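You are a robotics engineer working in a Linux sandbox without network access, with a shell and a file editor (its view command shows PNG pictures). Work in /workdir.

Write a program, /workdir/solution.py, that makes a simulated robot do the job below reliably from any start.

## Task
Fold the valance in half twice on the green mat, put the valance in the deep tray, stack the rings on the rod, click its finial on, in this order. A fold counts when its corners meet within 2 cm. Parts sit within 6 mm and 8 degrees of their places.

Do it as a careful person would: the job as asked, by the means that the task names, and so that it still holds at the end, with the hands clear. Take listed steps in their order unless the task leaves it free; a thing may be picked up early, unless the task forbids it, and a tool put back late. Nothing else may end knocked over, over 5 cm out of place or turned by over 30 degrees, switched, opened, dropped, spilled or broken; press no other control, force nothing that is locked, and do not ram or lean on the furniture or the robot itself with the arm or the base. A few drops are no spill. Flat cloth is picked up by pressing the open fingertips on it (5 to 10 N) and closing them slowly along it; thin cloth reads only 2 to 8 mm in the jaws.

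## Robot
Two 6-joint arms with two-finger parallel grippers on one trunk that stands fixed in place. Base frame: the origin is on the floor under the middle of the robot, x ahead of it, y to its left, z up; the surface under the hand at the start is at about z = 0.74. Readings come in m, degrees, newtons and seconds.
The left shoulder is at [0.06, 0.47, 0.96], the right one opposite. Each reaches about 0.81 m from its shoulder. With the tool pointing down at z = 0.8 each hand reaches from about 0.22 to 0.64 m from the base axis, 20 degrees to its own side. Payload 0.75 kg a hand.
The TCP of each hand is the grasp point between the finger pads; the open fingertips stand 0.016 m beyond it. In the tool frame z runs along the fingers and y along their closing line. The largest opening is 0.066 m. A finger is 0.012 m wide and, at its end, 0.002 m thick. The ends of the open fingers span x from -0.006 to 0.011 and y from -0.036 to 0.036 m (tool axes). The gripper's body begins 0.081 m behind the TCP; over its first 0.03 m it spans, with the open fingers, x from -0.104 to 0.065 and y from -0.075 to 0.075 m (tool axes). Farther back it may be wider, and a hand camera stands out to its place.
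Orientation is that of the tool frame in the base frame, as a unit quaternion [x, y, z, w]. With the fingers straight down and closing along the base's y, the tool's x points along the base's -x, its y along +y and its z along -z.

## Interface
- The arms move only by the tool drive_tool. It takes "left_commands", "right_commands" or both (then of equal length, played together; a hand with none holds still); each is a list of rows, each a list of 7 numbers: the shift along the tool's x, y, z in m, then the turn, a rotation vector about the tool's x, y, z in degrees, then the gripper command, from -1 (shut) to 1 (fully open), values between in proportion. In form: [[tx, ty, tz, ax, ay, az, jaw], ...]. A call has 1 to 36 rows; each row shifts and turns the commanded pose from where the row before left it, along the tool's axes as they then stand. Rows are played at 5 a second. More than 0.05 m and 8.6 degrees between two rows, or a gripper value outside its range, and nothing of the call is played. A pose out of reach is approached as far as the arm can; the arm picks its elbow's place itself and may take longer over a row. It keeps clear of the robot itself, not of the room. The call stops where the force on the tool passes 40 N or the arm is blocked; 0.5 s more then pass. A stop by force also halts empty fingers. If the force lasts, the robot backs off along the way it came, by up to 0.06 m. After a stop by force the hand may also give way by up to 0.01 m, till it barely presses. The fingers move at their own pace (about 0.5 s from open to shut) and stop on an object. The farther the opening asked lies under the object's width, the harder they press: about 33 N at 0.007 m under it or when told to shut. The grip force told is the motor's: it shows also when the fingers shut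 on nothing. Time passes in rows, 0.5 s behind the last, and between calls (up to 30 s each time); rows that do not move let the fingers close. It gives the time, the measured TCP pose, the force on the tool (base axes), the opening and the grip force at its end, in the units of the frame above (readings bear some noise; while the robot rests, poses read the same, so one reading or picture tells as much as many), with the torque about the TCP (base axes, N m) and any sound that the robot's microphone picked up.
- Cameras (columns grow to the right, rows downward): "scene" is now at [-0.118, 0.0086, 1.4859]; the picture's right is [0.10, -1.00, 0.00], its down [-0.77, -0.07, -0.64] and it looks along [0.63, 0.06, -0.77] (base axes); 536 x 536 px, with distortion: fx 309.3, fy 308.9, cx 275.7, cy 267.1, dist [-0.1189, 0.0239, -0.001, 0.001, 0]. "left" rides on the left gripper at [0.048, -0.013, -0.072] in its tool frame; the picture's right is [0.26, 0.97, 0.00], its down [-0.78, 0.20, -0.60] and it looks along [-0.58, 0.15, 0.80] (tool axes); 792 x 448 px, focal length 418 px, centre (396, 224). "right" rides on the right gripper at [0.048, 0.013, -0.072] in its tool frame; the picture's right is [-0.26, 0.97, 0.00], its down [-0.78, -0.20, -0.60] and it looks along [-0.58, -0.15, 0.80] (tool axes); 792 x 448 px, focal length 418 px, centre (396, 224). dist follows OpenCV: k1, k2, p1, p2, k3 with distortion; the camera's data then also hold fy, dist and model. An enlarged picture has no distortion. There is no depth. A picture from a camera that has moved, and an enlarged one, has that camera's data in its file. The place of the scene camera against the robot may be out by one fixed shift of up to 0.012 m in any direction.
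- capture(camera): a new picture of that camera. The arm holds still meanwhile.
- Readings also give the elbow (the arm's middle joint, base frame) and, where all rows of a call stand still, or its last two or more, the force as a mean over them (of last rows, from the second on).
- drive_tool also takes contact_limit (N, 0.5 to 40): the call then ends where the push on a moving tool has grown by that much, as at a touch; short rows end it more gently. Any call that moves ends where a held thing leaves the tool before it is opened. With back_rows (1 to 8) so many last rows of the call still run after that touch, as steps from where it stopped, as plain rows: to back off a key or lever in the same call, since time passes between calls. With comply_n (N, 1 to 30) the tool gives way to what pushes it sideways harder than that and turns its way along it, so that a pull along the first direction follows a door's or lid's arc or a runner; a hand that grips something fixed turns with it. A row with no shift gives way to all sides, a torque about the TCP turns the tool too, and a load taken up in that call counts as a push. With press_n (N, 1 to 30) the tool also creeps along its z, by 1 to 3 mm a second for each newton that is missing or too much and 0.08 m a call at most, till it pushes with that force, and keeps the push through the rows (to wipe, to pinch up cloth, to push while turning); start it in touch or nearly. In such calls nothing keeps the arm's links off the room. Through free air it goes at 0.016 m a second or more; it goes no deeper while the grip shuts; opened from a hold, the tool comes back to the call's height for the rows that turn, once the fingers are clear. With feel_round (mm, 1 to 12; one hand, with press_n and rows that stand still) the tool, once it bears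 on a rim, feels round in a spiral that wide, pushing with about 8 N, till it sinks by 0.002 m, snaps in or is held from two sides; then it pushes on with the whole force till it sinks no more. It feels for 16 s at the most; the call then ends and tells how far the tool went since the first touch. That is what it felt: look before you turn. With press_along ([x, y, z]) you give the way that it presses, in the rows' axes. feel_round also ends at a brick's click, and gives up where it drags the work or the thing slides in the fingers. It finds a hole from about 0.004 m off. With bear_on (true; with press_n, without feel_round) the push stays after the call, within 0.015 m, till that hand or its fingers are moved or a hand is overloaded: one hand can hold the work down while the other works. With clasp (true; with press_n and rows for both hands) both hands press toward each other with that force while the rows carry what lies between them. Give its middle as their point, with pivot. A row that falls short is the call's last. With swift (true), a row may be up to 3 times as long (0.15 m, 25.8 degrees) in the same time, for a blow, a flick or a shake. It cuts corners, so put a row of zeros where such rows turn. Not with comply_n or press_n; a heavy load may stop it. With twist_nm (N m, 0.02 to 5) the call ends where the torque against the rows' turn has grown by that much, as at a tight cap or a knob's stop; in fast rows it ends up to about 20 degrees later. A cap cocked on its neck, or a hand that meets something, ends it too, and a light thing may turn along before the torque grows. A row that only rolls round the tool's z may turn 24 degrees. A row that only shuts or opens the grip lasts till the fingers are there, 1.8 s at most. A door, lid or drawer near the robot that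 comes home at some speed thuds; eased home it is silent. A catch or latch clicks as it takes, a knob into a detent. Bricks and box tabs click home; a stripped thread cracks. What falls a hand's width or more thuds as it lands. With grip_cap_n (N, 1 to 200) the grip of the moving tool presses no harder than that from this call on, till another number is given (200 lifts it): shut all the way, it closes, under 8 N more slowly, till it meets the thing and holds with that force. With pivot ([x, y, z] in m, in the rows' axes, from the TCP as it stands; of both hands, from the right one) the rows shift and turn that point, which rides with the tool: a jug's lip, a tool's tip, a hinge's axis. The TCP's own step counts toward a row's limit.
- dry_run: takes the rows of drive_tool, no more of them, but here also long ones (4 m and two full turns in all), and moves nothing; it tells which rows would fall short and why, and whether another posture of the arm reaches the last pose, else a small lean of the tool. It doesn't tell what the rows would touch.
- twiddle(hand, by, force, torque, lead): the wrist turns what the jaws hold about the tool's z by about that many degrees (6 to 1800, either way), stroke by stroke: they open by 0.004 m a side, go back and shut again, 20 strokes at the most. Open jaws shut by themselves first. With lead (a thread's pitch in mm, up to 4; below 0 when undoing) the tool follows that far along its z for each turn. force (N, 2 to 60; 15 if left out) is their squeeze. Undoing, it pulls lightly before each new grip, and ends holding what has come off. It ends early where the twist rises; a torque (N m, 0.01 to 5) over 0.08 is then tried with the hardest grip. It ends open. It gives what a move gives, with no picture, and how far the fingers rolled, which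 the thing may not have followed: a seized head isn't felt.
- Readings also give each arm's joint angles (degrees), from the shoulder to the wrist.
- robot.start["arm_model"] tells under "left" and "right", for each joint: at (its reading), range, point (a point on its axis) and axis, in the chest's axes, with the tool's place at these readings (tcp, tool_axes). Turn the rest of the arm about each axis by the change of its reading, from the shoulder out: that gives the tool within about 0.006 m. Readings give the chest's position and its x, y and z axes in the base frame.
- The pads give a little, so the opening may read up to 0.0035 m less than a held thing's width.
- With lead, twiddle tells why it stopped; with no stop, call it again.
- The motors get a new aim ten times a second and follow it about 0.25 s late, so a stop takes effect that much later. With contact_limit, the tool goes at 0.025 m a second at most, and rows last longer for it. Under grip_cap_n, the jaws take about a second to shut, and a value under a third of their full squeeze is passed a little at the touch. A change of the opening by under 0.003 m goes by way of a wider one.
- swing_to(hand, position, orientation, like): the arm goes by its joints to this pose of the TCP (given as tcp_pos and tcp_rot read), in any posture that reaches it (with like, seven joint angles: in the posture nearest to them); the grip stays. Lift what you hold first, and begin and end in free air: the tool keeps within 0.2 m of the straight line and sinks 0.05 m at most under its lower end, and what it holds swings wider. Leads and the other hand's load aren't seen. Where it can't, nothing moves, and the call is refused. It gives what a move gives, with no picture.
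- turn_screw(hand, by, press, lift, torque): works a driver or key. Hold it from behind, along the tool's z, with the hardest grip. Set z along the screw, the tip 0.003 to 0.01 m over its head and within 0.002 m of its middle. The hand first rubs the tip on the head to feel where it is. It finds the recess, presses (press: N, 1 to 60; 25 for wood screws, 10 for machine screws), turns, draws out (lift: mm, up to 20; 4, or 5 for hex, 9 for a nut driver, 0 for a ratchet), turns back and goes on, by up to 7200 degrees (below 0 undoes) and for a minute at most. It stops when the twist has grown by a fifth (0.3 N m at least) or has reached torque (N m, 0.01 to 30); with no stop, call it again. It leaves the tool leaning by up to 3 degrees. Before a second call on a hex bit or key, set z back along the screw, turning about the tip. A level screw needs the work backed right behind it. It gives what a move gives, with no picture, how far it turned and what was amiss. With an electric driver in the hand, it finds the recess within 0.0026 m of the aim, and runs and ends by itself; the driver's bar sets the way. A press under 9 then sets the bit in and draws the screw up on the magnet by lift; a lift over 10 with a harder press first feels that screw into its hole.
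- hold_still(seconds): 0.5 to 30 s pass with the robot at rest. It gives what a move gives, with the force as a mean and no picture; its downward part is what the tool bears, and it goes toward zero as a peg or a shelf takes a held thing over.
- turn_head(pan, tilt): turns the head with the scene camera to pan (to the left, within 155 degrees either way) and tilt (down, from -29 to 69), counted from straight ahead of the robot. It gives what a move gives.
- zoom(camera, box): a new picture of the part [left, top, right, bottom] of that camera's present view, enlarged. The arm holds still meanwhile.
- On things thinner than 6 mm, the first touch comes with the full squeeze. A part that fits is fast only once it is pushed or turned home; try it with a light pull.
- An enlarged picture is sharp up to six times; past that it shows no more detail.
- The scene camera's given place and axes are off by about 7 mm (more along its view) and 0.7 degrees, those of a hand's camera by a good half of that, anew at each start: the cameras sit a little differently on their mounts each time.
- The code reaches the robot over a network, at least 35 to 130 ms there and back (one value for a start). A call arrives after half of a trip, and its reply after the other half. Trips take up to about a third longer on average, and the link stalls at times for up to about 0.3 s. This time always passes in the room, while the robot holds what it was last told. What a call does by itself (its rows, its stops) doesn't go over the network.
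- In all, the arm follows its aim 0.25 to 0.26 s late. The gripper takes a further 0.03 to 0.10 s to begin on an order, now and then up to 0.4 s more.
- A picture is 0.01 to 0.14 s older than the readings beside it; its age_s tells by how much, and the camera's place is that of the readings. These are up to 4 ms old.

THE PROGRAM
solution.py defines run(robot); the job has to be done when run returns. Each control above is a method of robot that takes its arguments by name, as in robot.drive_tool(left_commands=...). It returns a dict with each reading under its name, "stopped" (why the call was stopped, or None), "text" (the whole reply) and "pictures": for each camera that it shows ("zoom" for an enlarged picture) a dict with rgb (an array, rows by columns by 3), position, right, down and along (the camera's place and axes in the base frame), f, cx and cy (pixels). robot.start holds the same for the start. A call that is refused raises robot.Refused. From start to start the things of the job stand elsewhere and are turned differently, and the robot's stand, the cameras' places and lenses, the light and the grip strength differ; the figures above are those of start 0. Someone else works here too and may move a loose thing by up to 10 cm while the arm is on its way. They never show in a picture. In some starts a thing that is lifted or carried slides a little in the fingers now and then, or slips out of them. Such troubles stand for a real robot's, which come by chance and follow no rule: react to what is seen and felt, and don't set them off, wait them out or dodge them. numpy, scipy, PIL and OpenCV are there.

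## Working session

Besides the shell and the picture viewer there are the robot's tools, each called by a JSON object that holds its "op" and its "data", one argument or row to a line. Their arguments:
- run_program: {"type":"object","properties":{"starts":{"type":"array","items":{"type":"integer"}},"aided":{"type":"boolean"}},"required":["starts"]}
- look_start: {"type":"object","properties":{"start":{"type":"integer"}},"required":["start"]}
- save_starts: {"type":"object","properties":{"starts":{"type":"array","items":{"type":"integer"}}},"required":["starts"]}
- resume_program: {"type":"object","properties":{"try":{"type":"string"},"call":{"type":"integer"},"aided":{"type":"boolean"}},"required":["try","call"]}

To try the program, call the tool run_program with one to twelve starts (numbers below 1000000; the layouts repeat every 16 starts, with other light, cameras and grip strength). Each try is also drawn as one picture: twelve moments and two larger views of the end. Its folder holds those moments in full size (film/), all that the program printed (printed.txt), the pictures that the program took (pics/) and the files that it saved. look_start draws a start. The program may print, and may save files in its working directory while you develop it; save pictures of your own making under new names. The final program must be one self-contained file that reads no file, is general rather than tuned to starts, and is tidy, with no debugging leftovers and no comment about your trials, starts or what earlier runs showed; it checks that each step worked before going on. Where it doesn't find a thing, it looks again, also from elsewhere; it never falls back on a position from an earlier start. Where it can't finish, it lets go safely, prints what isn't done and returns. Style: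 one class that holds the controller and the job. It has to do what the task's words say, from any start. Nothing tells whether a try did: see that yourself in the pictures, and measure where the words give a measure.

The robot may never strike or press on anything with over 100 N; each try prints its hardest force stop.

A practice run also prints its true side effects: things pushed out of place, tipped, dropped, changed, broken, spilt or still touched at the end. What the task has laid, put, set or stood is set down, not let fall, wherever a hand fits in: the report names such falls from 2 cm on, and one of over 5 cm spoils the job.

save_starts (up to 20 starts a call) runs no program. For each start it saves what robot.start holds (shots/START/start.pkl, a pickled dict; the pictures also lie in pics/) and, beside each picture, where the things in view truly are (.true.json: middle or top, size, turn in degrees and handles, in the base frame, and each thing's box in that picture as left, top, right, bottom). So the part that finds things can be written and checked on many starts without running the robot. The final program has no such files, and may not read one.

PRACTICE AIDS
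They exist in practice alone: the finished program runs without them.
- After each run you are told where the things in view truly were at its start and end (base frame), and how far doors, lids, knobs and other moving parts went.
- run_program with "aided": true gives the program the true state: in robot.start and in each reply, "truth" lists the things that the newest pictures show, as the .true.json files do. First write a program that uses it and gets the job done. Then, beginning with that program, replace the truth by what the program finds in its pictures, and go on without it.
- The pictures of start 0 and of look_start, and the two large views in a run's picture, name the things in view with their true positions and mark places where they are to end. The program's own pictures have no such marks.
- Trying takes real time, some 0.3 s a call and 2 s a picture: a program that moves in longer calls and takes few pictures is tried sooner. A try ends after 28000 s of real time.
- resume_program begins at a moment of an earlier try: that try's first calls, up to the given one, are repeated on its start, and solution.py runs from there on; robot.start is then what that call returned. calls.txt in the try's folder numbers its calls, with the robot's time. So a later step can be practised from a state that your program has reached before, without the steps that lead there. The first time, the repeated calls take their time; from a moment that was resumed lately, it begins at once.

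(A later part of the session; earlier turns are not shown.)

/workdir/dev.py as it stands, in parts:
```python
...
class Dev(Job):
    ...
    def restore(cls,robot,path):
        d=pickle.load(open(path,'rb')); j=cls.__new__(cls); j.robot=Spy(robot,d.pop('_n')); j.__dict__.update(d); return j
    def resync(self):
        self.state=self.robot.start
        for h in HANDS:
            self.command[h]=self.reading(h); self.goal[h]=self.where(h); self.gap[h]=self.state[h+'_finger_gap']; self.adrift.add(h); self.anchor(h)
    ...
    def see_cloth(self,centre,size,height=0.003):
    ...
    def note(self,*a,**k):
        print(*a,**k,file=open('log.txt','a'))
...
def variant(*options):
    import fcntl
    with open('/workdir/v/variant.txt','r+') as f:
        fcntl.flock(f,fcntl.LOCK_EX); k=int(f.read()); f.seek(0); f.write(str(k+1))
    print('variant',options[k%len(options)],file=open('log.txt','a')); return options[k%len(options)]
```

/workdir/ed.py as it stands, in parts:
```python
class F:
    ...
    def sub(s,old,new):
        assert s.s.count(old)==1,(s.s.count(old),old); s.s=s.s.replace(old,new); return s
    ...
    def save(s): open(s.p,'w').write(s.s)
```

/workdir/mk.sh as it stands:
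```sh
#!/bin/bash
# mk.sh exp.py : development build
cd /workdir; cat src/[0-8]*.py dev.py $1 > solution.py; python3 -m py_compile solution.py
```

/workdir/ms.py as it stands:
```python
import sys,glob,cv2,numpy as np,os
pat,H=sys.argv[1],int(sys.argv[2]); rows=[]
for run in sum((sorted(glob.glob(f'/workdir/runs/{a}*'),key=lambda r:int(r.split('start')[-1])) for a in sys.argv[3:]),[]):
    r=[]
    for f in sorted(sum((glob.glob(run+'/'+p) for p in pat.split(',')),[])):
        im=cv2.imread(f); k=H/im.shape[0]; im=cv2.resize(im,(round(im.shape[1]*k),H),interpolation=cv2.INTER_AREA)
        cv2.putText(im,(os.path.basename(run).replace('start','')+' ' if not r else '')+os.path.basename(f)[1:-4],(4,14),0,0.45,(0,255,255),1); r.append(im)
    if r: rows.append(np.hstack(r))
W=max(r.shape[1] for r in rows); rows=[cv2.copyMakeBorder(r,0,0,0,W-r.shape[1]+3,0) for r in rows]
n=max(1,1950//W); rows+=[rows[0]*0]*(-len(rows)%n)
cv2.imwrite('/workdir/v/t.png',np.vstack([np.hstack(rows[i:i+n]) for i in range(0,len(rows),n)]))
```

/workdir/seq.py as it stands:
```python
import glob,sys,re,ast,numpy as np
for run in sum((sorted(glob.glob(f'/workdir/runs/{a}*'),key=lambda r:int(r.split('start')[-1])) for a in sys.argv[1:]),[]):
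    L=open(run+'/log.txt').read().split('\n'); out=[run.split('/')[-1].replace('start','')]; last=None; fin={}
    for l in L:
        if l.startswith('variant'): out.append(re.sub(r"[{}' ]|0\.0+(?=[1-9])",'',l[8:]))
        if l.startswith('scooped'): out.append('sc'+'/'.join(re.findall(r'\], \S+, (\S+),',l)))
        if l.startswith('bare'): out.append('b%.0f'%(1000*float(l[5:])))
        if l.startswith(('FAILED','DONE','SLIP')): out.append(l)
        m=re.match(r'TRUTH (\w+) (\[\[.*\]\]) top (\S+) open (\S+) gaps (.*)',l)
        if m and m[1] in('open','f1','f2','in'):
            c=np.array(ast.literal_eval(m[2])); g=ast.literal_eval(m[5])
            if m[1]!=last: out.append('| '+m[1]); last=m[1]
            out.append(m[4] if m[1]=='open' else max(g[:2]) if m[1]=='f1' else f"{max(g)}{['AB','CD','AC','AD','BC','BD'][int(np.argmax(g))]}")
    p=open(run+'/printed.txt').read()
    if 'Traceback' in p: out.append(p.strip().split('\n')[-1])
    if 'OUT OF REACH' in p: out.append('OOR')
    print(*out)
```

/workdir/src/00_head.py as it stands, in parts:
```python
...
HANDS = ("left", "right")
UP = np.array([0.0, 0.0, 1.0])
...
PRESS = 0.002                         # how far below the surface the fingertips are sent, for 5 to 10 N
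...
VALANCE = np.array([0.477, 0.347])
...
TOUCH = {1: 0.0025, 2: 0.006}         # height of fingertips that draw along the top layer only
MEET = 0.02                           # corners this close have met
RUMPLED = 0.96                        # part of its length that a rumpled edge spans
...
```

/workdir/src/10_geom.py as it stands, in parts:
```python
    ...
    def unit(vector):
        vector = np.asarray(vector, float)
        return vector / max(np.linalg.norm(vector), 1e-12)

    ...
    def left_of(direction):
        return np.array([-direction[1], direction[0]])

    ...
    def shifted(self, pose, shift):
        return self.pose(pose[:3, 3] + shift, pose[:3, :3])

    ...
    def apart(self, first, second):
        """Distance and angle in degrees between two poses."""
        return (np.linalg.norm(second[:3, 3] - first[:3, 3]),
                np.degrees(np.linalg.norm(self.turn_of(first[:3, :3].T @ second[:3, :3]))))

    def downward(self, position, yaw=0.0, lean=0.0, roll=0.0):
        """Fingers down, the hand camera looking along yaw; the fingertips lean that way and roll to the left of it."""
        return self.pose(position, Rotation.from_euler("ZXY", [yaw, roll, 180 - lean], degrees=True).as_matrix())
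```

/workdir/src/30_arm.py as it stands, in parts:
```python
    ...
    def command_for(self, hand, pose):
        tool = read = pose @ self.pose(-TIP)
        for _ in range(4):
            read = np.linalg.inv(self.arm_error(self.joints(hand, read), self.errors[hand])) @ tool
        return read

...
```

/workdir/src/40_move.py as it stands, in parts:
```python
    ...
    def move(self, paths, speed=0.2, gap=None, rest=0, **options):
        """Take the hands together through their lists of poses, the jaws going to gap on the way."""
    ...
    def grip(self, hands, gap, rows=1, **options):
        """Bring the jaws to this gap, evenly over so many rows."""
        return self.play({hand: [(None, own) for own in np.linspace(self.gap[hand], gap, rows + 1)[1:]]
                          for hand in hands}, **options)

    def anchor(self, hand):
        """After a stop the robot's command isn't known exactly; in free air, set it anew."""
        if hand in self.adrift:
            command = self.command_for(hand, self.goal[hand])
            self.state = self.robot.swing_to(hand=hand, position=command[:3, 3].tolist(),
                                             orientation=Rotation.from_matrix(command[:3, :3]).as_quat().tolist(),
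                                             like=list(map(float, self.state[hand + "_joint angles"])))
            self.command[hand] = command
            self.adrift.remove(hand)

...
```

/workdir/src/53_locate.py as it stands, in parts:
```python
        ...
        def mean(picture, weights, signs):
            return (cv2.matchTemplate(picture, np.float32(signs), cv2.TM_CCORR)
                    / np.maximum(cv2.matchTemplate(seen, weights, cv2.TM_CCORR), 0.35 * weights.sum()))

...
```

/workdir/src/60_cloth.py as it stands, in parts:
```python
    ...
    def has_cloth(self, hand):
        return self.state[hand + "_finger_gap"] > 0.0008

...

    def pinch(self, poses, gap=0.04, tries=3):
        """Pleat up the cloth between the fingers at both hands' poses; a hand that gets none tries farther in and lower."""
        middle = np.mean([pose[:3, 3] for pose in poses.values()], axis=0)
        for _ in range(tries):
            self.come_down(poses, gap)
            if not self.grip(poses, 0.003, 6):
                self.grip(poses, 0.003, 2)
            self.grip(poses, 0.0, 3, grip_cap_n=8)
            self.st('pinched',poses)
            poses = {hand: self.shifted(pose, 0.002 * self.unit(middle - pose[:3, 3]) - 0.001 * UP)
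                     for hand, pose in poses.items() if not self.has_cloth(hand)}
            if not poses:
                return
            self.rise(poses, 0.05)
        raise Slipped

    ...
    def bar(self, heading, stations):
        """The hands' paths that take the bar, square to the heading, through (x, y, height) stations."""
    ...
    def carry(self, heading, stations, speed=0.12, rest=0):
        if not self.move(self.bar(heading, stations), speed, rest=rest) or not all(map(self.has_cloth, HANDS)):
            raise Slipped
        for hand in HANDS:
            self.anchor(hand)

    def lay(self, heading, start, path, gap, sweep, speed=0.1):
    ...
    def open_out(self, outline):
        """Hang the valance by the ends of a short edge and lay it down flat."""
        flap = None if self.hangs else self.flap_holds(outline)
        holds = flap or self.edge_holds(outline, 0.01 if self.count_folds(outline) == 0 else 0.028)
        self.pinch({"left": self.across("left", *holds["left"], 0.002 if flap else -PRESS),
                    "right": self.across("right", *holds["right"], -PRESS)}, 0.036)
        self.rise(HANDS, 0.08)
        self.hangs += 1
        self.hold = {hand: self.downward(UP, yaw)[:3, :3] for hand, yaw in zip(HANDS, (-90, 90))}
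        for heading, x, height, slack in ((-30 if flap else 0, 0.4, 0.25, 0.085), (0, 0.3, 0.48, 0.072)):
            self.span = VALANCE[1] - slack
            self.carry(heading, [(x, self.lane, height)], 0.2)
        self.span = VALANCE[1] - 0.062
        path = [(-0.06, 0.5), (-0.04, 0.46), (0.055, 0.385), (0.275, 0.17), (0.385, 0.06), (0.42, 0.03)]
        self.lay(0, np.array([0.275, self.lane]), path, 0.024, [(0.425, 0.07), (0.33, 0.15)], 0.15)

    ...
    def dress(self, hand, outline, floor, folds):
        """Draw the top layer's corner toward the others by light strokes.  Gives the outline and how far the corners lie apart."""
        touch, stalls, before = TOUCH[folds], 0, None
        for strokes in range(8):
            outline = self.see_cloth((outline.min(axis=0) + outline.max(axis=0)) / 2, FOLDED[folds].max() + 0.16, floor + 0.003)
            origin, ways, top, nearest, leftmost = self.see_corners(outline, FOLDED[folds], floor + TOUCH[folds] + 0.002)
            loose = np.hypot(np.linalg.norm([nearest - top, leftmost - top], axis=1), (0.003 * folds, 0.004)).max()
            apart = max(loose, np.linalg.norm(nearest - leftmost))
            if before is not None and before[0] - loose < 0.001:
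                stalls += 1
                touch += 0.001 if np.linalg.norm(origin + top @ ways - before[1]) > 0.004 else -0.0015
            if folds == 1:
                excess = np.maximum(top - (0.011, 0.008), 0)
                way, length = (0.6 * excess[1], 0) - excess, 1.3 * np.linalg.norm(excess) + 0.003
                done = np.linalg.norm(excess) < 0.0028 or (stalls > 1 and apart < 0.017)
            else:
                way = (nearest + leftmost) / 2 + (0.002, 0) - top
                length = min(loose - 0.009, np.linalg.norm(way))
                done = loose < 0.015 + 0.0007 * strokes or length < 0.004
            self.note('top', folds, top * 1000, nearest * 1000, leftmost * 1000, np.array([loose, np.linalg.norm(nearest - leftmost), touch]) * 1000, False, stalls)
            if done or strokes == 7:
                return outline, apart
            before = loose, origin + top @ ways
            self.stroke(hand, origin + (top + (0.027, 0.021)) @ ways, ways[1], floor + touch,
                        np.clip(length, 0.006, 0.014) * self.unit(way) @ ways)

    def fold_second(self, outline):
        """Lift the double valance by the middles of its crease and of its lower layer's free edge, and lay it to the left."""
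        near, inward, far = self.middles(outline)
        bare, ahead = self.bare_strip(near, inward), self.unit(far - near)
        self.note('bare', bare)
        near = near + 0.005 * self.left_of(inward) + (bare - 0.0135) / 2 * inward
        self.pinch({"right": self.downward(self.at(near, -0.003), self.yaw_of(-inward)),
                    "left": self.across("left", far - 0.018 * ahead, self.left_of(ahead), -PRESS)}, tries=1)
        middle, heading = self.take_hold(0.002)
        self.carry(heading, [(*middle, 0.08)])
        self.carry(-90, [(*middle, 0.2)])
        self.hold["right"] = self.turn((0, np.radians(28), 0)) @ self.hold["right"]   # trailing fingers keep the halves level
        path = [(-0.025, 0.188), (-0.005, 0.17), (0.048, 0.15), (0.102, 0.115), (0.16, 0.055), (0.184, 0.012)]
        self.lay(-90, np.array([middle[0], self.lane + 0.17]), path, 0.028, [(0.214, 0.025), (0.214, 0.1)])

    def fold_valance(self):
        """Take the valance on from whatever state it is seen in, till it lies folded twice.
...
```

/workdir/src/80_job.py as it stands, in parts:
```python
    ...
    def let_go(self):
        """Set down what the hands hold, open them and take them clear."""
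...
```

View /workdir/v/t.png

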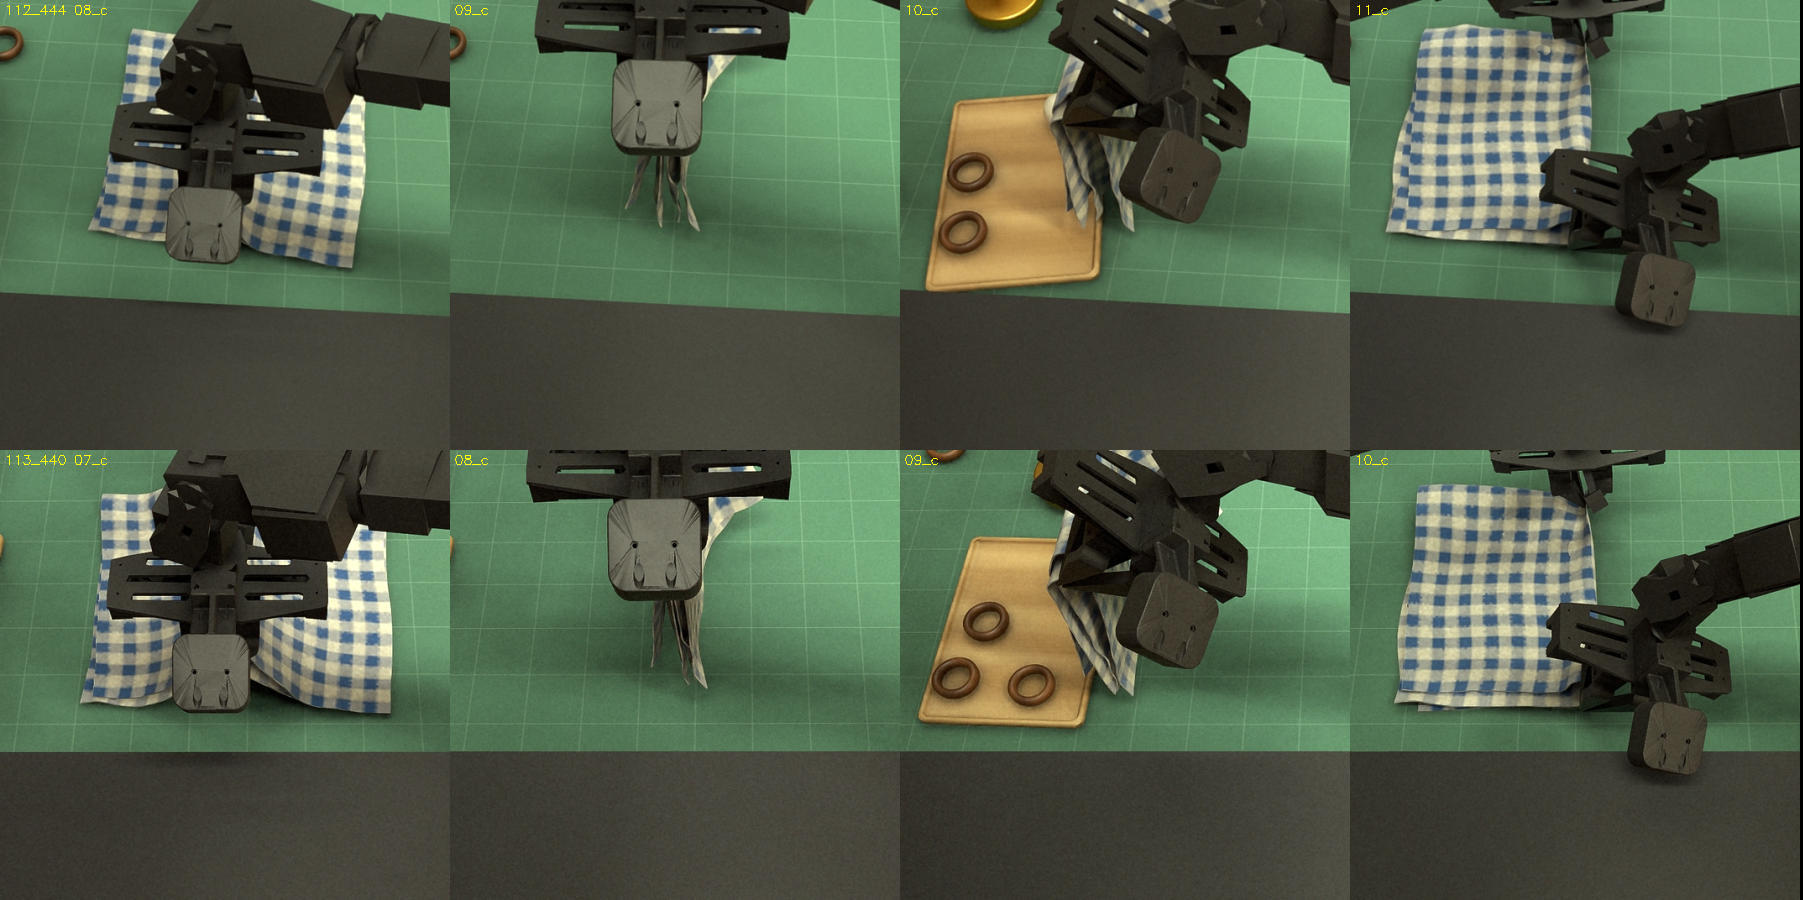

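```bash
cd /workdir; for s in 440 444 436; do echo $s; python3 - $s <<'E'
import sys,re,ast,numpy as np
for l in open(f'/workdir/runs/109_start{sys.argv[1]}/log.txt'):
    m=re.match(r'TRUTH (\w+) (\[\[.*\]\]) top (\S+) open (\S+) gaps (.*)',l)
    if m: c=np.array(ast.literal_eval(m[2])); k=m[1]; g=m[5]
    if l.startswith('top 2'): print(k,c[0,:2],(c[1:]-c[0])[:,:2].tolist(),c[:,2],g,l.strip())
E
done; python3 ms.py 's0[5-9]_cloth.png,s1[0-9]_cloth.png' 250 109_start440
```

```text
440
f2 [274 187] [[-2, -12], [-12, -6], [-6, -22]] [ 1  5  8 10] [13, 17, 15, 25, 12, 12] top 2 [ 3.  18.8] [1.  2.9] [ 8.1 -1. ] [20.8  8.1  6. ] False 0
f2 [274 187] [[-2, -12], [-12, -6], [-5, -20]] [ 1  5  8 11] [13, 16, 15, 23, 12, 10] top 2 [ 3.9 16.8] [1.  1.9] [ 8. -1.] [18.7  7.6  6. ] False 0
f2 [276 190] [[-3, -12], [-12, -4], [-6, -17]] [ 1  4  7 11] [13, 15, 14, 21, 12, 9] top 2 [ 4.9 15.7] [1.  2.3] [ 7.9 -0.8] [17.3  7.6  6. ] False 0
f2 [276 190] [[-3, -12], [-12, -5], [-6, -17]] [ 1  4  7 11] [13, 14, 14, 21, 12, 9] top 2 [ 3.9 15.8] [1.  2.2] [ 8.  -0.9] [17.6  7.6  4.5] False 1
f2 [277 194] [[-3, -12], [-12, -4], [-7, -17]] [ 1  4  7 11] [13, 14, 14, 21, 12, 9] top 2 [ 3.8 14.8] [1.  1.7] [ 7.9 -0.6] [16.4  7.3  4.5] False 1
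in [294 -51] [[-1, -17], [-7, -11], [-6, -28]] [ 6 10 13 16] [17, 17, 15, 30, 9, 13] top 2 [-0.2 26.1] [ 3.5 -0.7] [ 2.5 -0.7] [27.6  1.   6. ] False 0
in [294 -51] [[-1, -17], [-7, -11], [-5, -24]] [ 6 10 13 16] [17, 13, 15, 26, 9, 10] top 2 [ 1.2 21.9] [ 3.5 -0.7] [ 2.5 -0.7] [23.5  1.   6. ] False 0
in [294 -51] [[-1, -17], [-7, -11], [-3, -22]] [ 6 10 13 16] [17, 12, 15, 24, 9, 8] top 2 [ 1.2 20.9] [ 3.5 -0.7] [ 2.5 -0.8] [22.6  1.   4.5] False 1
in [294 -51] [[-1, -16], [-6, -7], [0, -13]] [ 6 10 12 17] [17, 10, 11, 17, 10, 8] top 2 [ 2.7 11.8] [ 1.8 -0.6] [ 0.7 -0.7] [13.9  1.   4.5] False 1
444
f2 [277 192] [[-2, -14], [-8, -8], [-8, -26]] [1 4 6 9] [14, 18, 12, 28, 9, 14] top 2 [-1.7 23.1] [1.  6.9] [ 5.1 -1. ] [25.3  8.9  6. ] False 0
f2 [278 193] [[-2, -13], [-8, -7], [-6, -19]] [ 1  3  5 10] [13, 13, 11, 22, 9, 10] top 2 [ 1.  17.9] [1. 5.] [ 5. -1.] [19.7  7.2  6. ] False 0
f2 [278 194] [[-2, -13], [-8, -7], [-5, -18]] [ 1  4  6 10] [13, 12, 12, 21, 9, 8] top 2 [ 1.  17.9] [1.  5.1] [ 5.9 -1. ] [19.9  7.8  4.5] False 1
f2 [281 200] [[-2, -13], [-8, -7], [-6, -19]] [1 3 5 9] [13, 13, 11, 21, 9, 9] top 2 [ 1.  17.9] [1.  4.4] [ 4.8 -0.8] [19.5  6.4  5.5] False 2
f2 [281 200] [[-2, -13], [-8, -7], [-5, -14]] [ 1  3  5 10] [13, 9, 11, 17, 9, 8] top 2 [ 1.8 13.9] [1.  5.3] [ 5.8 -0.9] [15.8  7.8  5.5] False 2
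in [277 -55] [[1, -17], [-2, -9], [-2, -24]] [ 6  9 11 15] [17, 16, 10, 26, 9, 10] top 2 [-0.5 23.1] [ 1.1 -1. ] [ 0.1 -1. ] [24.9  1.   6. ] False 0
in [277 -55] [[1, -17], [-1, -7], [2, -14]] [ 6 10 11 16] [17, 9, 9, 17, 10, 7] top 2 [ 3.7 12.8] [ 1.1 -1. ] [ 0.1 -1. ] [15.3  1.   6. ] False 0
436
f2 [274 182] [[2, -3], [-3, 3], [0, -14]] [1 5 8 9] [5, 17, 8, 16, 8, 12] top 2 [ 3.  17.8] [1.9 0. ] [ 1.9 -1. ] [19.3  1.   6. ] False 0
f2 [274 182] [[2, -2], [-3, 4], [-1, -12]] [1 5 8 9] [5, 16, 9, 14, 8, 11] top 2 [ 3.8 14.8] [2.7 0.1] [ 2.7 -0.9] [16.3  1.   6. ] False 0
f2 [274 182] [[2, -2], [-3, 4], [-1, -12]] [1 5 8 9] [5, 16, 9, 14, 8, 11] top 2 [ 2.9 15.8] [2.8 1. ] [ 3.8 -1. ] [17.3  2.3  4.5] False 1
f2 [274 182] [[2, -2], [-3, 4], [-1, -9]] [1 5 8 9] [5, 13, 9, 12, 8, 9] top 2 [ 3.7 11.8] [ 2.8 -0.9] [ 1.8 -0.9] [14.1  1.   4.5] False 1
in [292 -65] [[2, -13], [0, -5], [0, -21]] [ 6  9 11 13] [13, 16, 7, 22, 8, 9] top 2 [ 3.  18.8] [ 1.  -0.5] [-0.  -0.5] [20.3  1.   6. ] False 0
in [292 -65] [[2, -13], [-1, -4], [0, -17]] [ 6 10 12 14] [14, 13, 7, 19, 10, 6] top 2 [ 2.8 14.8] [1.  0.5] [ 1.  -0.6] [16.  1.  6.] False 0
in [292 -65] [[2, -13], [-1, -4], [1, -16]] [ 6 10 12 14] [14, 12, 7, 18, 10, 5] top 2 [ 2.8 14.8] [ 1.  -0.5] [-0.  -0.5] [16.5  1.   4.5] False 1
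in [292 -65] [[2, -12], [-1, -2], [2, -11]] [ 6 10 12 14] [13, 10, 6, 14, 11, 4] top 2 [3.6 9.8] [ 1.  -0.5] [-0.  -0.5] [12.2  1.   4.5] False 1
```

View /workdir/v/t.png

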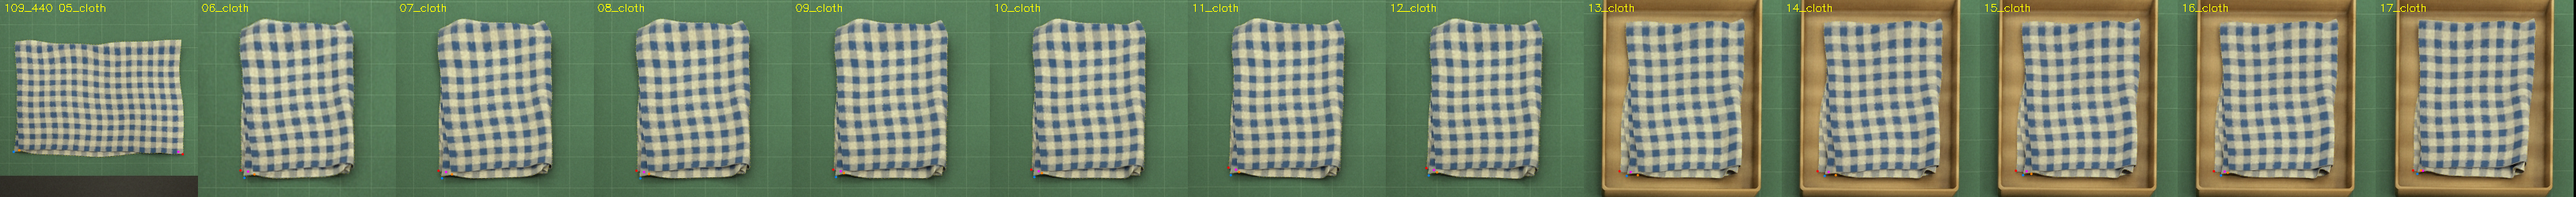

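```bash
cd /workdir; grep -B4 -A4 'STOP' runs/109_start439/log.txt | cut -c1-420; grep -h 'out of reach' runs/099*/log.txt runs/109*/log.txt runs/090*/log.txt | cut -c1-200 | sort | uniq -c | head -20; cat src/10_geom.py
```

```text
top 1 [7. 9.] [1.9 2. ] [ 1.9 -1. ] [11.9  3.   2.5] False 0
CHECKPOINT dressed1 call 65 t 115.1
bare 0.013
pinched #70 t=130 [('r', [279.0, 43.0, 1.0], 10.8, 2.7, 9.2), ('l', [508.0, 31.0, 3.0], 6.1, 2.3, 8.1)]
STOP #74 t=141 l n=17 at [507.4  20.2  13.2] err [ 2.1 -0.8  1.2] [-0.4 -0.1  0.1] F [-0.9, 0.7, 0.5] gap 2.3 8.1  
STOP #74 t=141 r n=17 at [278.   22.4  15.5] err [0.2 1.4 3.5] [0. 0. 0.] F [1.3, 0.5, 0.5] gap 2.3 8.5  
    TEXT ["right hand out of reach, approached as far as the arm can: row 17 (row 17: the arm would meet the robot's body; short by 0.005 m and 0.0 degrees)"]
SLIP
TRUTH f2 [[283, 174, 1], [290, 179, 3], [287, 187, 5], [301, 182, 11]] top 0.762 open 0.26 gaps [9, 16, 14, 22, 9, 14]
corners [[286.0, 13.0], [525.0, 13.0], [539.0, 188.0], [288.0, 187.0]]
      1     TEXT ["right hand out of reach, approached as far as the arm can: row 17 (row 17: the arm would meet the robot's body; short by 0.005 m and 0.0 degrees)"]
      1     TEXT ['left hand out of reach, approached as far as the arm can: row 1 (row 1: the arm would meet the other arm; short by 0.007 m and 1.0 degrees)', 'right hand out of reach, approached as far as 
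      1     TEXT ['left hand out of reach, approached as far as the arm can: row 1 (row 1: the arm would meet the other arm; short by 0.008 m and 1.0 degrees)', 'right hand out of reach, approached as far as 
      1     TEXT ['left hand out of reach, approached as far as the arm can: row 11 (row 11: the arm would meet the other arm; short by 0.022 m and 1.0 degrees)']
      1     TEXT ['left hand out of reach, approached as far as the arm can: row 16 (row 16: the arm would meet the other arm; short by 0.012 m and 1.0 degrees)', 'right hand out of reach, approached as far a
      1     TEXT ['left hand out of reach, approached as far as the arm can: row 2 (row 2: the arm would meet the other arm; short by 0.007 m and 0.0 degrees)']
      1     TEXT ['left hand out of reach, approached as far as the arm can: row 2 (row 2: the arm would meet the other arm; short by 0.031 m and 2.0 degrees)', 'right hand out of reach, approached as far as 
      1     TEXT ['right hand out of reach, approached as far as the arm can: row 1 (row 1: joint 2 at its end (1 is at the shoulder); short by 0.009 m and 6.0 degrees)']
      1     TEXT ['right hand out of reach, approached as far as the arm can: row 1 (row 1: joint 2 at its end (1 is at the shoulder); short by 0.012 m and 8.0 degrees)']
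      1     TEXT ['right hand out of reach, approached as far as the arm can: row 1 (row 1: joint 2 at its end (1 is at the shoulder); short by 0.025 m and 7.0 degrees)']
      1     TEXT ['right hand out of reach, approached as far as the arm can: row 2 (row 2: joint 2 at its end (1 is at the shoulder); short by 0.006 m and 2.0 degrees)']
      1     TEXT ['right hand out of reach, approached as far as the arm can: row 30 (row 30: joint 2 at its end (1 is at the shoulder); short by 0.009 m and 3.0 degrees)']
      1     TEXT ['right hand out of reach, approached as far as the arm can: row 5 (row 5: joint 2 at its end (1 is at the shoulder); short by 0.006 m and 2.0 degrees)']
    # ------------------------------------------------------------------ geometry

    @staticmethod
    def pose(position=(0, 0, 0), axes=np.eye(3)):
        pose = np.eye(4)
        pose[:3, :3], pose[:3, 3] = axes, position
        return pose

    @staticmethod
    def turn(vector):
        return cv2.Rodrigues(np.asarray(vector, float))[0]

    @staticmethod
    def turn_of(axes):
        return Rotation.from_matrix(axes).as_rotvec()

    @staticmethod
    def unit(vector):
        vector = np.asarray(vector, float)
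        return vector / max(np.linalg.norm(vector), 1e-12)

    @staticmethod
    def at(point, height):
        """The point over the given one at this height above the mat."""
        return np.array([point[0], point[1], MAT_Z + height])

    @staticmethod
    def left_of(direction):
        return np.array([-direction[1], direction[0]])

    @staticmethod
    def heading(yaw):
        return np.array([np.cos(np.radians(yaw)), np.sin(np.radians(yaw))])

    @staticmethod
    def yaw_of(direction):
        return np.degrees(np.arctan2(direction[1], direction[0]))

    def shifted(self, pose, shift):
        return self.pose(pose[:3, 3] + shift, pose[:3, :3])

    def between(self, first, second, part):
        turn = self.turn_of(second[:3, :3] @ first[:3, :3].T)
        return self.pose(first[:3, 3] + part * (second[:3, 3] - first[:3, 3]),
                         self.turn(part * turn) @ first[:3, :3])

    def apart(self, first, second):
        """Distance and angle in degrees between two poses."""
        return (np.linalg.norm(second[:3, 3] - first[:3, 3]),
                np.degrees(np.linalg.norm(self.turn_of(first[:3, :3].T @ second[:3, :3]))))

    def downward(self, position, yaw=0.0, lean=0.0, roll=0.0):
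        """Fingers down, the hand camera looking along yaw; the fingertips lean that way and roll to the left of it."""
        return self.pose(position, Rotation.from_euler("ZXY", [yaw, roll, 180 - lean], degrees=True).as_matrix())
```

```bash
cd /workdir; cat ed.py; cp -r src v/src_109; python3 - <<'E'
from ed import F
f=F('src/60_cloth.py')
f.sub('''    def pinch(self, poses, gap=0.04, tries=3):
        """Pleat up the cloth between the fingers at both hands' poses; a hand that gets none tries farther in and lower."""
        middle = np.mean([pose[:3, 3] for pose in poses.values()], axis=0)
        for _ in range(tries):
''','''    def pinch(self, poses, gap=0.04, aside=(0, 0), tries=3):
        """Pleat up the cloth between the fingers at both hands' poses.

        A hand that gets none tries again, farther in, lower and aside.  So does the right one, which always
        takes a single layer, if that doesn't lie in it as one flat pleat.
        """
        middle = np.mean([pose[:3, 3] for pose in poses.values()], axis=0)
        for tries_left in reversed(range(tries)):
''')
f.sub('''            poses = {hand: self.shifted(pose, 0.002 * self.unit(middle - pose[:3, 3]) - 0.001 * UP)
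                     for hand, pose in poses.items() if not self.has_cloth(hand)}
            if not poses:
                return
''','''            poor = tries_left and not PLEAT[0] < self.state["right_finger_gap"] < PLEAT[1]
            poses = {hand: self.shifted(pose, 0.002 * self.unit(middle - pose[:3, 3]) + (*aside, -0.001))
                     for hand, pose in poses.items() if not self.has_cloth(hand) or (poor and hand == "right")}
            if not poses:
                return
            self.grip(poses, gap, 2)
''')
f.sub('''        if not self.move(self.bar(heading, stations), speed, rest=rest) or not all(map(self.has_cloth, HANDS)):
            raise Slipped
        for hand in HANDS:
            self.anchor(hand)
''','''        """Take the bar through these stations, as long as both hands have the cloth."""
        paths = self.bar(heading, stations)
        if all(map(self.has_cloth, HANDS)):
            self.move(paths, speed, rest=rest)
        if not all(self.has_cloth(hand) and self.apart(self.goal[hand], paths[hand][-1])[0] < 0.015 for hand in HANDS):
            raise Slipped
        for hand in HANDS:
            self.anchor(hand)
''')
f.sub('''        self.hangs += 1
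        self.hold = {hand: self.downward(UP, yaw)[:3, :3] for hand, yaw in zip(HANDS, (-90, 90))}
        for heading, x, height, slack in ((-30 if flap else 0, 0.4, 0.25, 0.085), (0, 0.3, 0.48, 0.072)):
            self.span = VALANCE[1] - slack
            self.carry(heading, [(x, self.lane, height)], 0.2)
''','''        self.hold = {hand: self.downward(UP, yaw)[:3, :3] for hand, yaw in zip(HANDS, (-90, 90))}
        for heading, x, height, slack in ((-30 if flap else 0, 0.4, 0.25, 0.085), (0, 0.3, 0.48, 0.072)):
            self.span = VALANCE[1] - slack
            self.carry(heading, [(x, self.lane, height)], 0.2)
        self.hangs += 1
''')
f.sub('''self.left_of(ahead), -PRESS)}, tries=1)''','''self.left_of(ahead), -PRESS)},
                   aside=-0.003 * self.left_of(inward), tries=2)''')
f.sub('(0.003 * folds, 0.004)).max()','(0.003 * folds, 0.0035 * folds)).max()')
f.sub('top - (0.011, 0.008), 0)','top - (0.011, 0.007), 0)')
f.sub('done = loose < 0.015 + 0.0007 * strokes or','done = loose < 0.015 + 0.0004 * strokes or')
f.save()
f=F('src/00_head.py')
f.sub('''MEET = 0.02 ''','''PLEAT = 0.0021, 0.0045                # what the jaws read on a single layer that is pleated well
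MEET = 0.02 ''')
f.save()
f=F('src/40_move.py')
f.sub('''        if hand in self.adrift:
            command = self.command_for(hand, self.goal[hand])
''','''        if hand not in self.adrift:
            return
        command = self.command_for(hand, self.goal[hand])
        with contextlib.suppress(self.robot.Refused):
''')
f.save()
E
sed -n '/def anchor/,/def can_reach/p' src/40_move.py
cat > e68.py <<'E'
class T(Dev):
    def pinch(self,*a,**k):
        global PLEAT
        PLEAT=(0.0035,0.0036); super().pinch(*a,**k)
def run(robot):
    s=variant('109_start444','109_start440','109_start442')
    j=T.restore(robot,f'/workdir/runs/{s}/ck_dressed1.pkl')
    o=j.see_cloth((0.4,j.lane),0.51)
    try: j.fold_second(o); o=j.see_cloth((0.4,j.lane+0.08),0.4); j.dress('left',o,0,2)
    except Slipped: j.note('SLIP')
E
./mk.sh e68.py; echo -n 0 > v/variant.txt
```

```text
class F:
    def __init__(s,p): s.p=p; s.s=open(p).read()
    def sub(s,old,new):
        assert s.s.count(old)==1,(s.s.count(old),old); s.s=s.s.replace(old,new); return s
    def block(s,start,end,new):
        a=s.s.index(start); b=s.s.index(end,a) if end else len(s.s); s.s=s.s[:a]+new+s.s[b:]; return s
    def save(s): open(s.p,'w').write(s.s)
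    def anchor(self, hand):
        """After a stop the robot's command isn't known exactly; in free air, set it anew."""
        if hand not in self.adrift:
            return
        command = self.command_for(hand, self.goal[hand])
        with contextlib.suppress(self.robot.Refused):
            self.state = self.robot.swing_to(hand=hand, position=command[:3, 3].tolist(),
                                             orientation=Rotation.from_matrix(command[:3, :3]).as_quat().tolist(),
                                             like=list(map(float, self.state[hand + "_joint angles"])))
            self.command[hand] = command
            self.adrift.remove(hand)

    def can_reach(self, hand, poses):
```

{"op": "resume_program", "data": {
  "try": "109_start444",
  "call": 65,
  "aided": true
}}

```text
start 444: the program ran to its end; ended at 130 s after 15 calls; force stops 0; side effects: cafe curtain is still touched; picture: runs/114_start444/film.png
truly, at the start (base frame, m): valance middle [0.434, 0.011, 0.746], its own corners [[0.379, -0.011, 0.742], [0.331, -0.235, 0.745], [0.425, 0.037, 0.754], [0.553, 0.255, 0.742]], 60% lying open; green mat top [0.612, 0.019, 0.74], turned -90.0 degrees; order tray top [0.443, -0.374, 0.745], turned -93.0 degrees; curtain ring rod middle [0.564, 0.403, 0.785], turned -23.0 degrees; curtain ring middle [0.34, 0.377, 0.75], turned -72.0 degrees; curtain ring middle [0.371, 0.544, 0.745], turned -168.0 degrees; curtain ring middle [0.493, 0.271, 0.745], turned -88.0 degrees; curtain ring middle [0.276, 0.366, 0.75], turned 33.0 degrees; curtain ring middle [0.32, 0.465, 0.745], turned 135.0 degrees; ball finial middle [0.408, 0.304, 0.76], turned -81.0 degrees; curtain ring tray middle [0.331, 0.327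, 0.744], turned -81.0 degrees; deep tray middle [0.443, -0.374, 0.755], turned -93.0 degrees
truly, at the end (base frame, m): valance middle [0.392, 0.027, 0.743], its own corners [[0.264, -0.127, 0.743], [0.27, -0.116, 0.741], [0.283, 0.19, 0.741], [0.285, 0.183, 0.746]], 47% lying open; green mat top [0.612, 0.019, 0.74], turned -90.0 degrees; curtain ring rod middle [0.564, 0.403, 0.785], turned -23.0 degrees; curtain ring middle [0.34, 0.377, 0.75], turned -72.0 degrees; curtain ring middle [0.371, 0.544, 0.745], turned -168.0 degrees; curtain ring middle [0.493, 0.271, 0.745], turned -88.0 degrees; curtain ring middle [0.276, 0.366, 0.75], turned 33.0 degrees; curtain ring middle [0.32, 0.465, 0.745], turned 135.0 degrees; ball finial middle [0.408, 0.304, 0.76], turned -81.0 degrees; curtain ring tray middle [0.331, 0.327, 0.744], turned -81.0 degrees; deep tray middle [0.443, -0.374, 0.755], turned -93.0 degrees
```

{"op": "resume_program", "data": {
  "try": "109_start440",
  "call": 58,
  "aided": true
}}

```text
start 440: the program ran to its end; ended at 163 s after 36 calls; force stops 0; side effects: none; picture: runs/115_start440/film.png
truly, at the start (base frame, m): valance middle [0.434, 0.011, 0.746], its own corners [[0.379, -0.011, 0.742], [0.331, -0.235, 0.745], [0.425, 0.037, 0.754], [0.553, 0.255, 0.742]], 60% lying open; green mat top [0.612, 0.019, 0.74], turned -90.0 degrees; order tray top [0.408, -0.383, 0.745], turned -94.0 degrees; curtain ring rod middle [0.54, 0.323, 0.785], turned 154.0 degrees; curtain ring middle [0.257, 0.482, 0.745], turned 117.0 degrees; curtain ring middle [0.287, 0.323, 0.75], turned -134.0 degrees; curtain ring middle [0.357, 0.378, 0.75], turned -92.0 degrees; curtain ring middle [0.295, 0.394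, 0.75], turned -119.0 degrees; curtain ring middle [0.587, 0.468, 0.745], turned -23.0 degrees; ball finial middle [0.404, 0.302, 0.76], turned -78.0 degrees; curtain ring tray middle [0.354, 0.343, 0.744], turned -92.0 degrees; deep tray middle [0.408, -0.383, 0.755], turned -94.0 degrees
truly, at the end (base frame, m): valance middle [0.385, 0.1, 0.745], its own corners [[0.268, 0.177, 0.741], [0.271, 0.181, 0.746], [0.269, 0.187, 0.747], [0.274, 0.178, 0.751]], 26% lying open; green mat top [0.612, 0.019, 0.74], turned -90.0 degrees; order tray top [0.408, -0.383, 0.745], turned -94.0 degrees; curtain ring rod middle [0.54, 0.323, 0.785], turned 154.0 degrees; curtain ring middle [0.257, 0.482, 0.745], turned 117.0 degrees; curtain ring middle [0.287, 0.323, 0.75], turned -134.0 degrees; curtain ring middle [0.357, 0.378, 0.75], turned -92.0 degrees; curtain ring middle [0.295, 0.394, 0.75], turned -119.0 degrees; curtain ring middle [0.587, 0.468, 0.745], turned -23.0 degrees; ball finial middle [0.404, 0.302, 0.76], turned -78.0 degrees; curtain ring tray middle [0.354, 0.343, 0.744], turned -92.0 degrees; deep tray middle [0.408, -0.383, 0.755], turned -94.0 degrees; bobbin case middle [0.35, -0.62, 0.747], turned -90.0 degrees; hem guide middle [0.275, -0.664, 0.748], turned -90.0 degrees; bobbin cover middle [0.445, -0.625, 0.758], turned -90.0 degrees; wound bobbin middle [0.35, -0.69, 0.746], turned -90.0 degrees
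```

{"op": "resume_program", "data": {
  "try": "109_start442",
  "call": 58,
  "aided": true
}}

```text
start 442: the program ran to its end; ended at 157 s after 29 calls; force stops 0; side effects: none; picture: runs/116_start442/film.png
truly, at the start (base frame, m): valance middle [0.434, 0.111, 0.746], its own corners [[0.379, 0.089, 0.742], [0.331, -0.135, 0.745], [0.425, 0.137, 0.754], [0.553, 0.355, 0.742]], 60% lying open; green mat top [0.612, 0.119, 0.74], turned -90.0 degrees; order tray top [0.423, -0.28, 0.745], turned -83.0 degrees; curtain ring rod middle [0.515, 0.41, 0.785], turned -90.0 degrees; curtain ring middle [0.393, 0.452, 0.75], turned -167.0 degrees; curtain ring middle [0.272, 0.369, 0.75], turned -84.0 degrees; curtain ring middle [0.336, 0.447, 0.75], turned -84.0 degrees; curtain ring middle [0.271, 0.567, 0.745], turned 139.0 degrees; curtain ring middle [0.544, 0.495, 0.745], turned -46.0 degrees; ball finial middle [0.446, 0.615, 0.755], turned -19.0 degrees; curtain ring tray middle [0.338, 0.412, 0.744], turned -84.0 degrees; deep tray middle [0.423, -0.28, 0.755], turned -83.0 degrees
truly, at the end (base frame, m): valance middle [0.382, 0.107, 0.745], its own corners [[0.263, 0.186, 0.741], [0.268, 0.188, 0.744], [0.27, 0.192, 0.745], [0.27, 0.187, 0.748]], 26% lying open; green mat top [0.612, 0.119, 0.74], turned -90.0 degrees; order tray top [0.423, -0.28, 0.745], turned -83.0 degrees; curtain ring rod middle [0.515, 0.41, 0.785], turned -90.0 degrees; curtain ring middle [0.393, 0.452, 0.75], turned -167.0 degrees; curtain ring middle [0.272, 0.369, 0.75], turned -84.0 degrees; curtain ring middle [0.336, 0.447, 0.75], turned -84.0 degrees; curtain ring middle [0.271, 0.567, 0.745], turned 139.0 degrees; curtain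 ring middle [0.544, 0.495, 0.745], turned -46.0 degrees; ball finial middle [0.446, 0.615, 0.755], turned -19.0 degrees; curtain ring tray middle [0.338, 0.412, 0.744], turned -84.0 degrees; hem guide middle [0.275, -0.564, 0.748], turned -90.0 degrees; bobbin case middle [0.35, -0.52, 0.747], turned -90.0 degrees; wound bobbin middle [0.35, -0.59, 0.746], turned -90.0 degrees; bobbin cover middle [0.445, -0.525, 0.758], turned -90.0 degrees; guide thumb nut middle [0.27, -0.655, 0.745], turned -90.0 degrees
```

```bash
cd /workdir; for r in runs/11[456]*; do grep -E '^(variant|REL|pinched|TRUTH f2|SLIP|STOP)' $r/log.txt | cut -c1-200; done
```

```text
variant 109_start444
pinched #71 t=118 [('r', [264.0, 40.0, 0.0], 9.0, 2.4, 9.7), ('l', [493.0, 30.0, 3.0], 6.5, 4.9, 7.1)]
pinched #78 t=128 [('r', [266.0, 38.0, 0.0], 7.8, 0.0, 28.1)]
SLIP
variant 109_start440
pinched #64 t=112 [('r', [261.0, 44.0, -0.0], 5.6, 2.5, 8.5), ('l', [487.0, 33.0, 3.0], 5.3, 2.2, 12.6)]
pinched #71 t=123 [('r', [261.0, 42.0, -1.0], 8.6, 2.5, 8.4)]
TRUTH f2 [[264, 177, 1], [267, 181, 6], [265, 187, 8], [275, 181, 12]] top 0.767 open 0.26 gaps [7, 12, 12, 16, 7, 10]
TRUTH f2 [[264, 177, 1], [267, 181, 6], [265, 187, 8], [275, 181, 12]] top 0.767 open 0.26 gaps [7, 12, 12, 16, 7, 10]
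TRUTH f2 [[264, 177, 1], [267, 181, 6], [265, 187, 8], [270, 178, 11]] top 0.765 open 0.26 gaps [7, 11, 12, 12, 7, 7]
TRUTH f2 [[264, 177, 1], [267, 181, 6], [265, 187, 7], [270, 178, 11]] top 0.765 open 0.26 gaps [7, 11, 12, 12, 6, 7]
variant 109_start442
pinched #64 t=111 [('r', [260.0, 58.0, 1.0], 4.2, 2.4, 9.4), ('l', [491.0, 48.0, 2.0], 6.2, 6.0, 10.1)]
pinched #71 t=128 [('r', [265.0, 57.0, 1.0], 6.6, 2.4, 9.4)]
TRUTH f2 [[266, 192, 1], [272, 194, 4], [273, 198, 5], [275, 195, 8]] top 0.762 open 0.26 gaps [7, 5, 10, 12, 4, 5]
TRUTH f2 [[266, 192, 1], [272, 194, 4], [273, 198, 5], [275, 195, 8]] top 0.762 open 0.26 gaps [7, 5, 10, 12, 4, 5]
TRUTH f2 [[265, 191, 1], [270, 193, 4], [272, 197, 5], [272, 192, 8]] top 0.762 open 0.26 gaps [6, 6, 10, 10, 5, 5]
```

```bash
cd /workdir; python3 - <<'E'
from ed import F
f=F('src/60_cloth.py')
f.sub('near + 0.005 * self.left_of(inward)','near + 0.004 * self.left_of(inward)')
f.save()
E
tail -3 runs/114_start444/calls.txt; cat > e69.py <<'E'
def run(robot):
    j=Dev.restore(robot,'/workdir/runs/109_start444/ck_dressed1.pkl'); j.robot.n=80; j.resync(); j.gap['left']=0.0
    j.let_go(); j.fold_valance()
E
./mk.sh e69.py
```

```text
78 127.7 s drive_tool
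79 128.9 s drive_tool
80 130.1 s drive_tool
```

{"op": "resume_program", "data": {
  "try": "114_start444",
  "call": 80,
  "aided": true
}}

```text
start 444: the program ran to its end; ended at 346 s after 121 calls; force stops 0; side effects: none; picture: runs/117_start444/film.png
truly, at the start (base frame, m): valance middle [0.434, 0.011, 0.746], its own corners [[0.379, -0.011, 0.742], [0.331, -0.235, 0.745], [0.425, 0.037, 0.754], [0.553, 0.255, 0.742]], 60% lying open; green mat top [0.612, 0.019, 0.74], turned -90.0 degrees; order tray top [0.443, -0.374, 0.745], turned -93.0 degrees; curtain ring rod middle [0.564, 0.403, 0.785], turned -23.0 degrees; curtain ring middle [0.34, 0.377, 0.75], turned -72.0 degrees; curtain ring middle [0.371, 0.544, 0.745], turned -168.0 degrees; curtain ring middle [0.493, 0.271, 0.745], turned -88.0 degrees; curtain ring middle [0.276, 0.366, 0.75], turned 33.0 degrees; curtain ring middle [0.32, 0.465, 0.745], turned 135.0 degrees; ball finial middle [0.408, 0.304, 0.76], turned -81.0 degrees; curtain ring tray middle [0.331, 0.327, 0.744], turned -81.0 degrees; deep tray middle [0.443, -0.374, 0.755], turned -93.0 degrees
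truly, at the end (base frame, m): valance middle [0.385, 0.093, 0.746], its own corners [[0.26, 0.167, 0.741], [0.275, 0.175, 0.745], [0.27, 0.176, 0.746], [0.272, 0.172, 0.752]], 26% lying open; green mat top [0.612, 0.019, 0.74], turned -90.0 degrees; order tray top [0.443, -0.374, 0.745], turned -93.0 degrees; curtain ring rod middle [0.564, 0.403, 0.785], turned -23.0 degrees; curtain ring middle [0.34, 0.377, 0.75], turned -72.0 degrees; curtain ring middle [0.371, 0.544, 0.745], turned -168.0 degrees; curtain ring middle [0.493, 0.271, 0.745], turned -88.0 degrees; curtain ring middle [0.276, 0.366, 0.75], turned 33.0 degrees; curtain ring middle [0.32, 0.465, 0.745], turned 135.0 degrees; ball finial middle [0.408, 0.304, 0.76], turned -81.0 degrees; curtain ring tray middle [0.331, 0.327, 0.744], turned -81.0 degrees; deep tray middle [0.443, -0.374, 0.755], turned -93.0 degrees; bobbin case middle [0.35, -0.62, 0.747], turned -90.0 degrees; hem guide middle [0.275, -0.664, 0.748], turned -90.0 degrees; bobbin cover middle [0.445, -0.625, 0.758], turned -90.0 degrees; wound bobbin middle [0.35, -0.69, 0.746], turned -90.0 degrees
```

```bash
cd /workdir; python3 seq.py 117; grep -E '^(pinched|SLIP|STOP|FAILED)' runs/117*/log.txt | cut -c1-200; python3 ms.py 's*_cloth.png' 200 117
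```

```text
117_444 | open 0.47 0.89 0.99 | f1 19 19 12 b11 | f2 27AD 27AD 20AD 17AB 17AB
STOP #90 t=150 l n=6 at [303.1 163.1   1.6] err [0. 0. 0.] [0. 0. 0.] F [0.4, 0.3, 5.1] gap 1.4 0.1  stopped in row 6 (left hand): the held thing left the tool; the commanded pose is now the measured 
STOP #90 t=150 r n=6 at [289.3 -96.3   1.4] err [0. 0. 0.] [0. 0. 0.] F [0.8, 0.3, 2.5] gap 3.2 0.3  stopped in row 6 (left hand): the held thing left the tool; the commanded pose is now the measured 
pinched #92 t=154 [('l', [303.0, 163.0, 2.0], 2.1, 0.0, 22.2), ('r', [290.0, -96.0, 2.0], 1.2, 2.4, 9.8)]
STOP #99 t=162 l n=6 at [303.3 161.    1.4] err [0. 0. 0.] [0. 0. 0.] F [-0.6, 1.3, 5.1] gap 3.8 0.0  stopped in row 6 (left hand): the held thing left the tool; the commanded pose is now the measured
pinched #101 t=165 [('l', [303.0, 161.0, 2.0], 1.4, 2.4, 9.1)]
pinched #117 t=198 [('l', [287.0, 191.0, 0.0], 6.3, 2.1, 8.9), ('r', [300.0, -102.0, 1.0], 11.6, 7.7, 20.5)]
STOP #123 t=206 r n=6 at [ 304.1 -100.7    0. ] err [0. 0. 0.] [0. 0. 0.] F [-0.7, 0.0, 3.9] gap 7.0 0.0  stopped in row 5 (right hand): the held thing left the tool; the commanded pose is now the mea
pinched #125 t=210 [('r', [304.0, -100.0, 0.0], 0.7, 1.8, 8.4)]
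pinched #133 t=224 [('r', [303.0, -98.0, 0.0], 5.8, 2.1, 9.6)]
STOP #146 t=252 l n=6 at [490.4 182.1   1.1] err [0. 0. 0.] [0. 0. 0.] F [-0.3, 0.3, 1.4] gap 3.2 0.1  stopped in row 6 (right hand): the held thing left the tool; the commanded pose is now the measur
STOP #146 t=252 r n=6 at [ 495.7 -137.4    0.1] err [0. 0. 0.] [0. 0. 0.] F [0.7, 0.2, 2.1] gap 3.2 1.0  stopped in row 6 (right hand): the held thing left the tool; the commanded pose is now the meas
pinched #148 t=255 [('l', [491.0, 182.0, 1.0], 1.4, 2.4, 9.6), ('r', [495.0, -137.0, 0.0], 0.6, 2.4, 10.1)]
pinched #171 t=297 [('r', [259.0, 39.0, 0.0], 6.6, 2.4, 10.2), ('l', [490.0, 30.0, 3.0], 4.6, 3.2, 7.9)]
```

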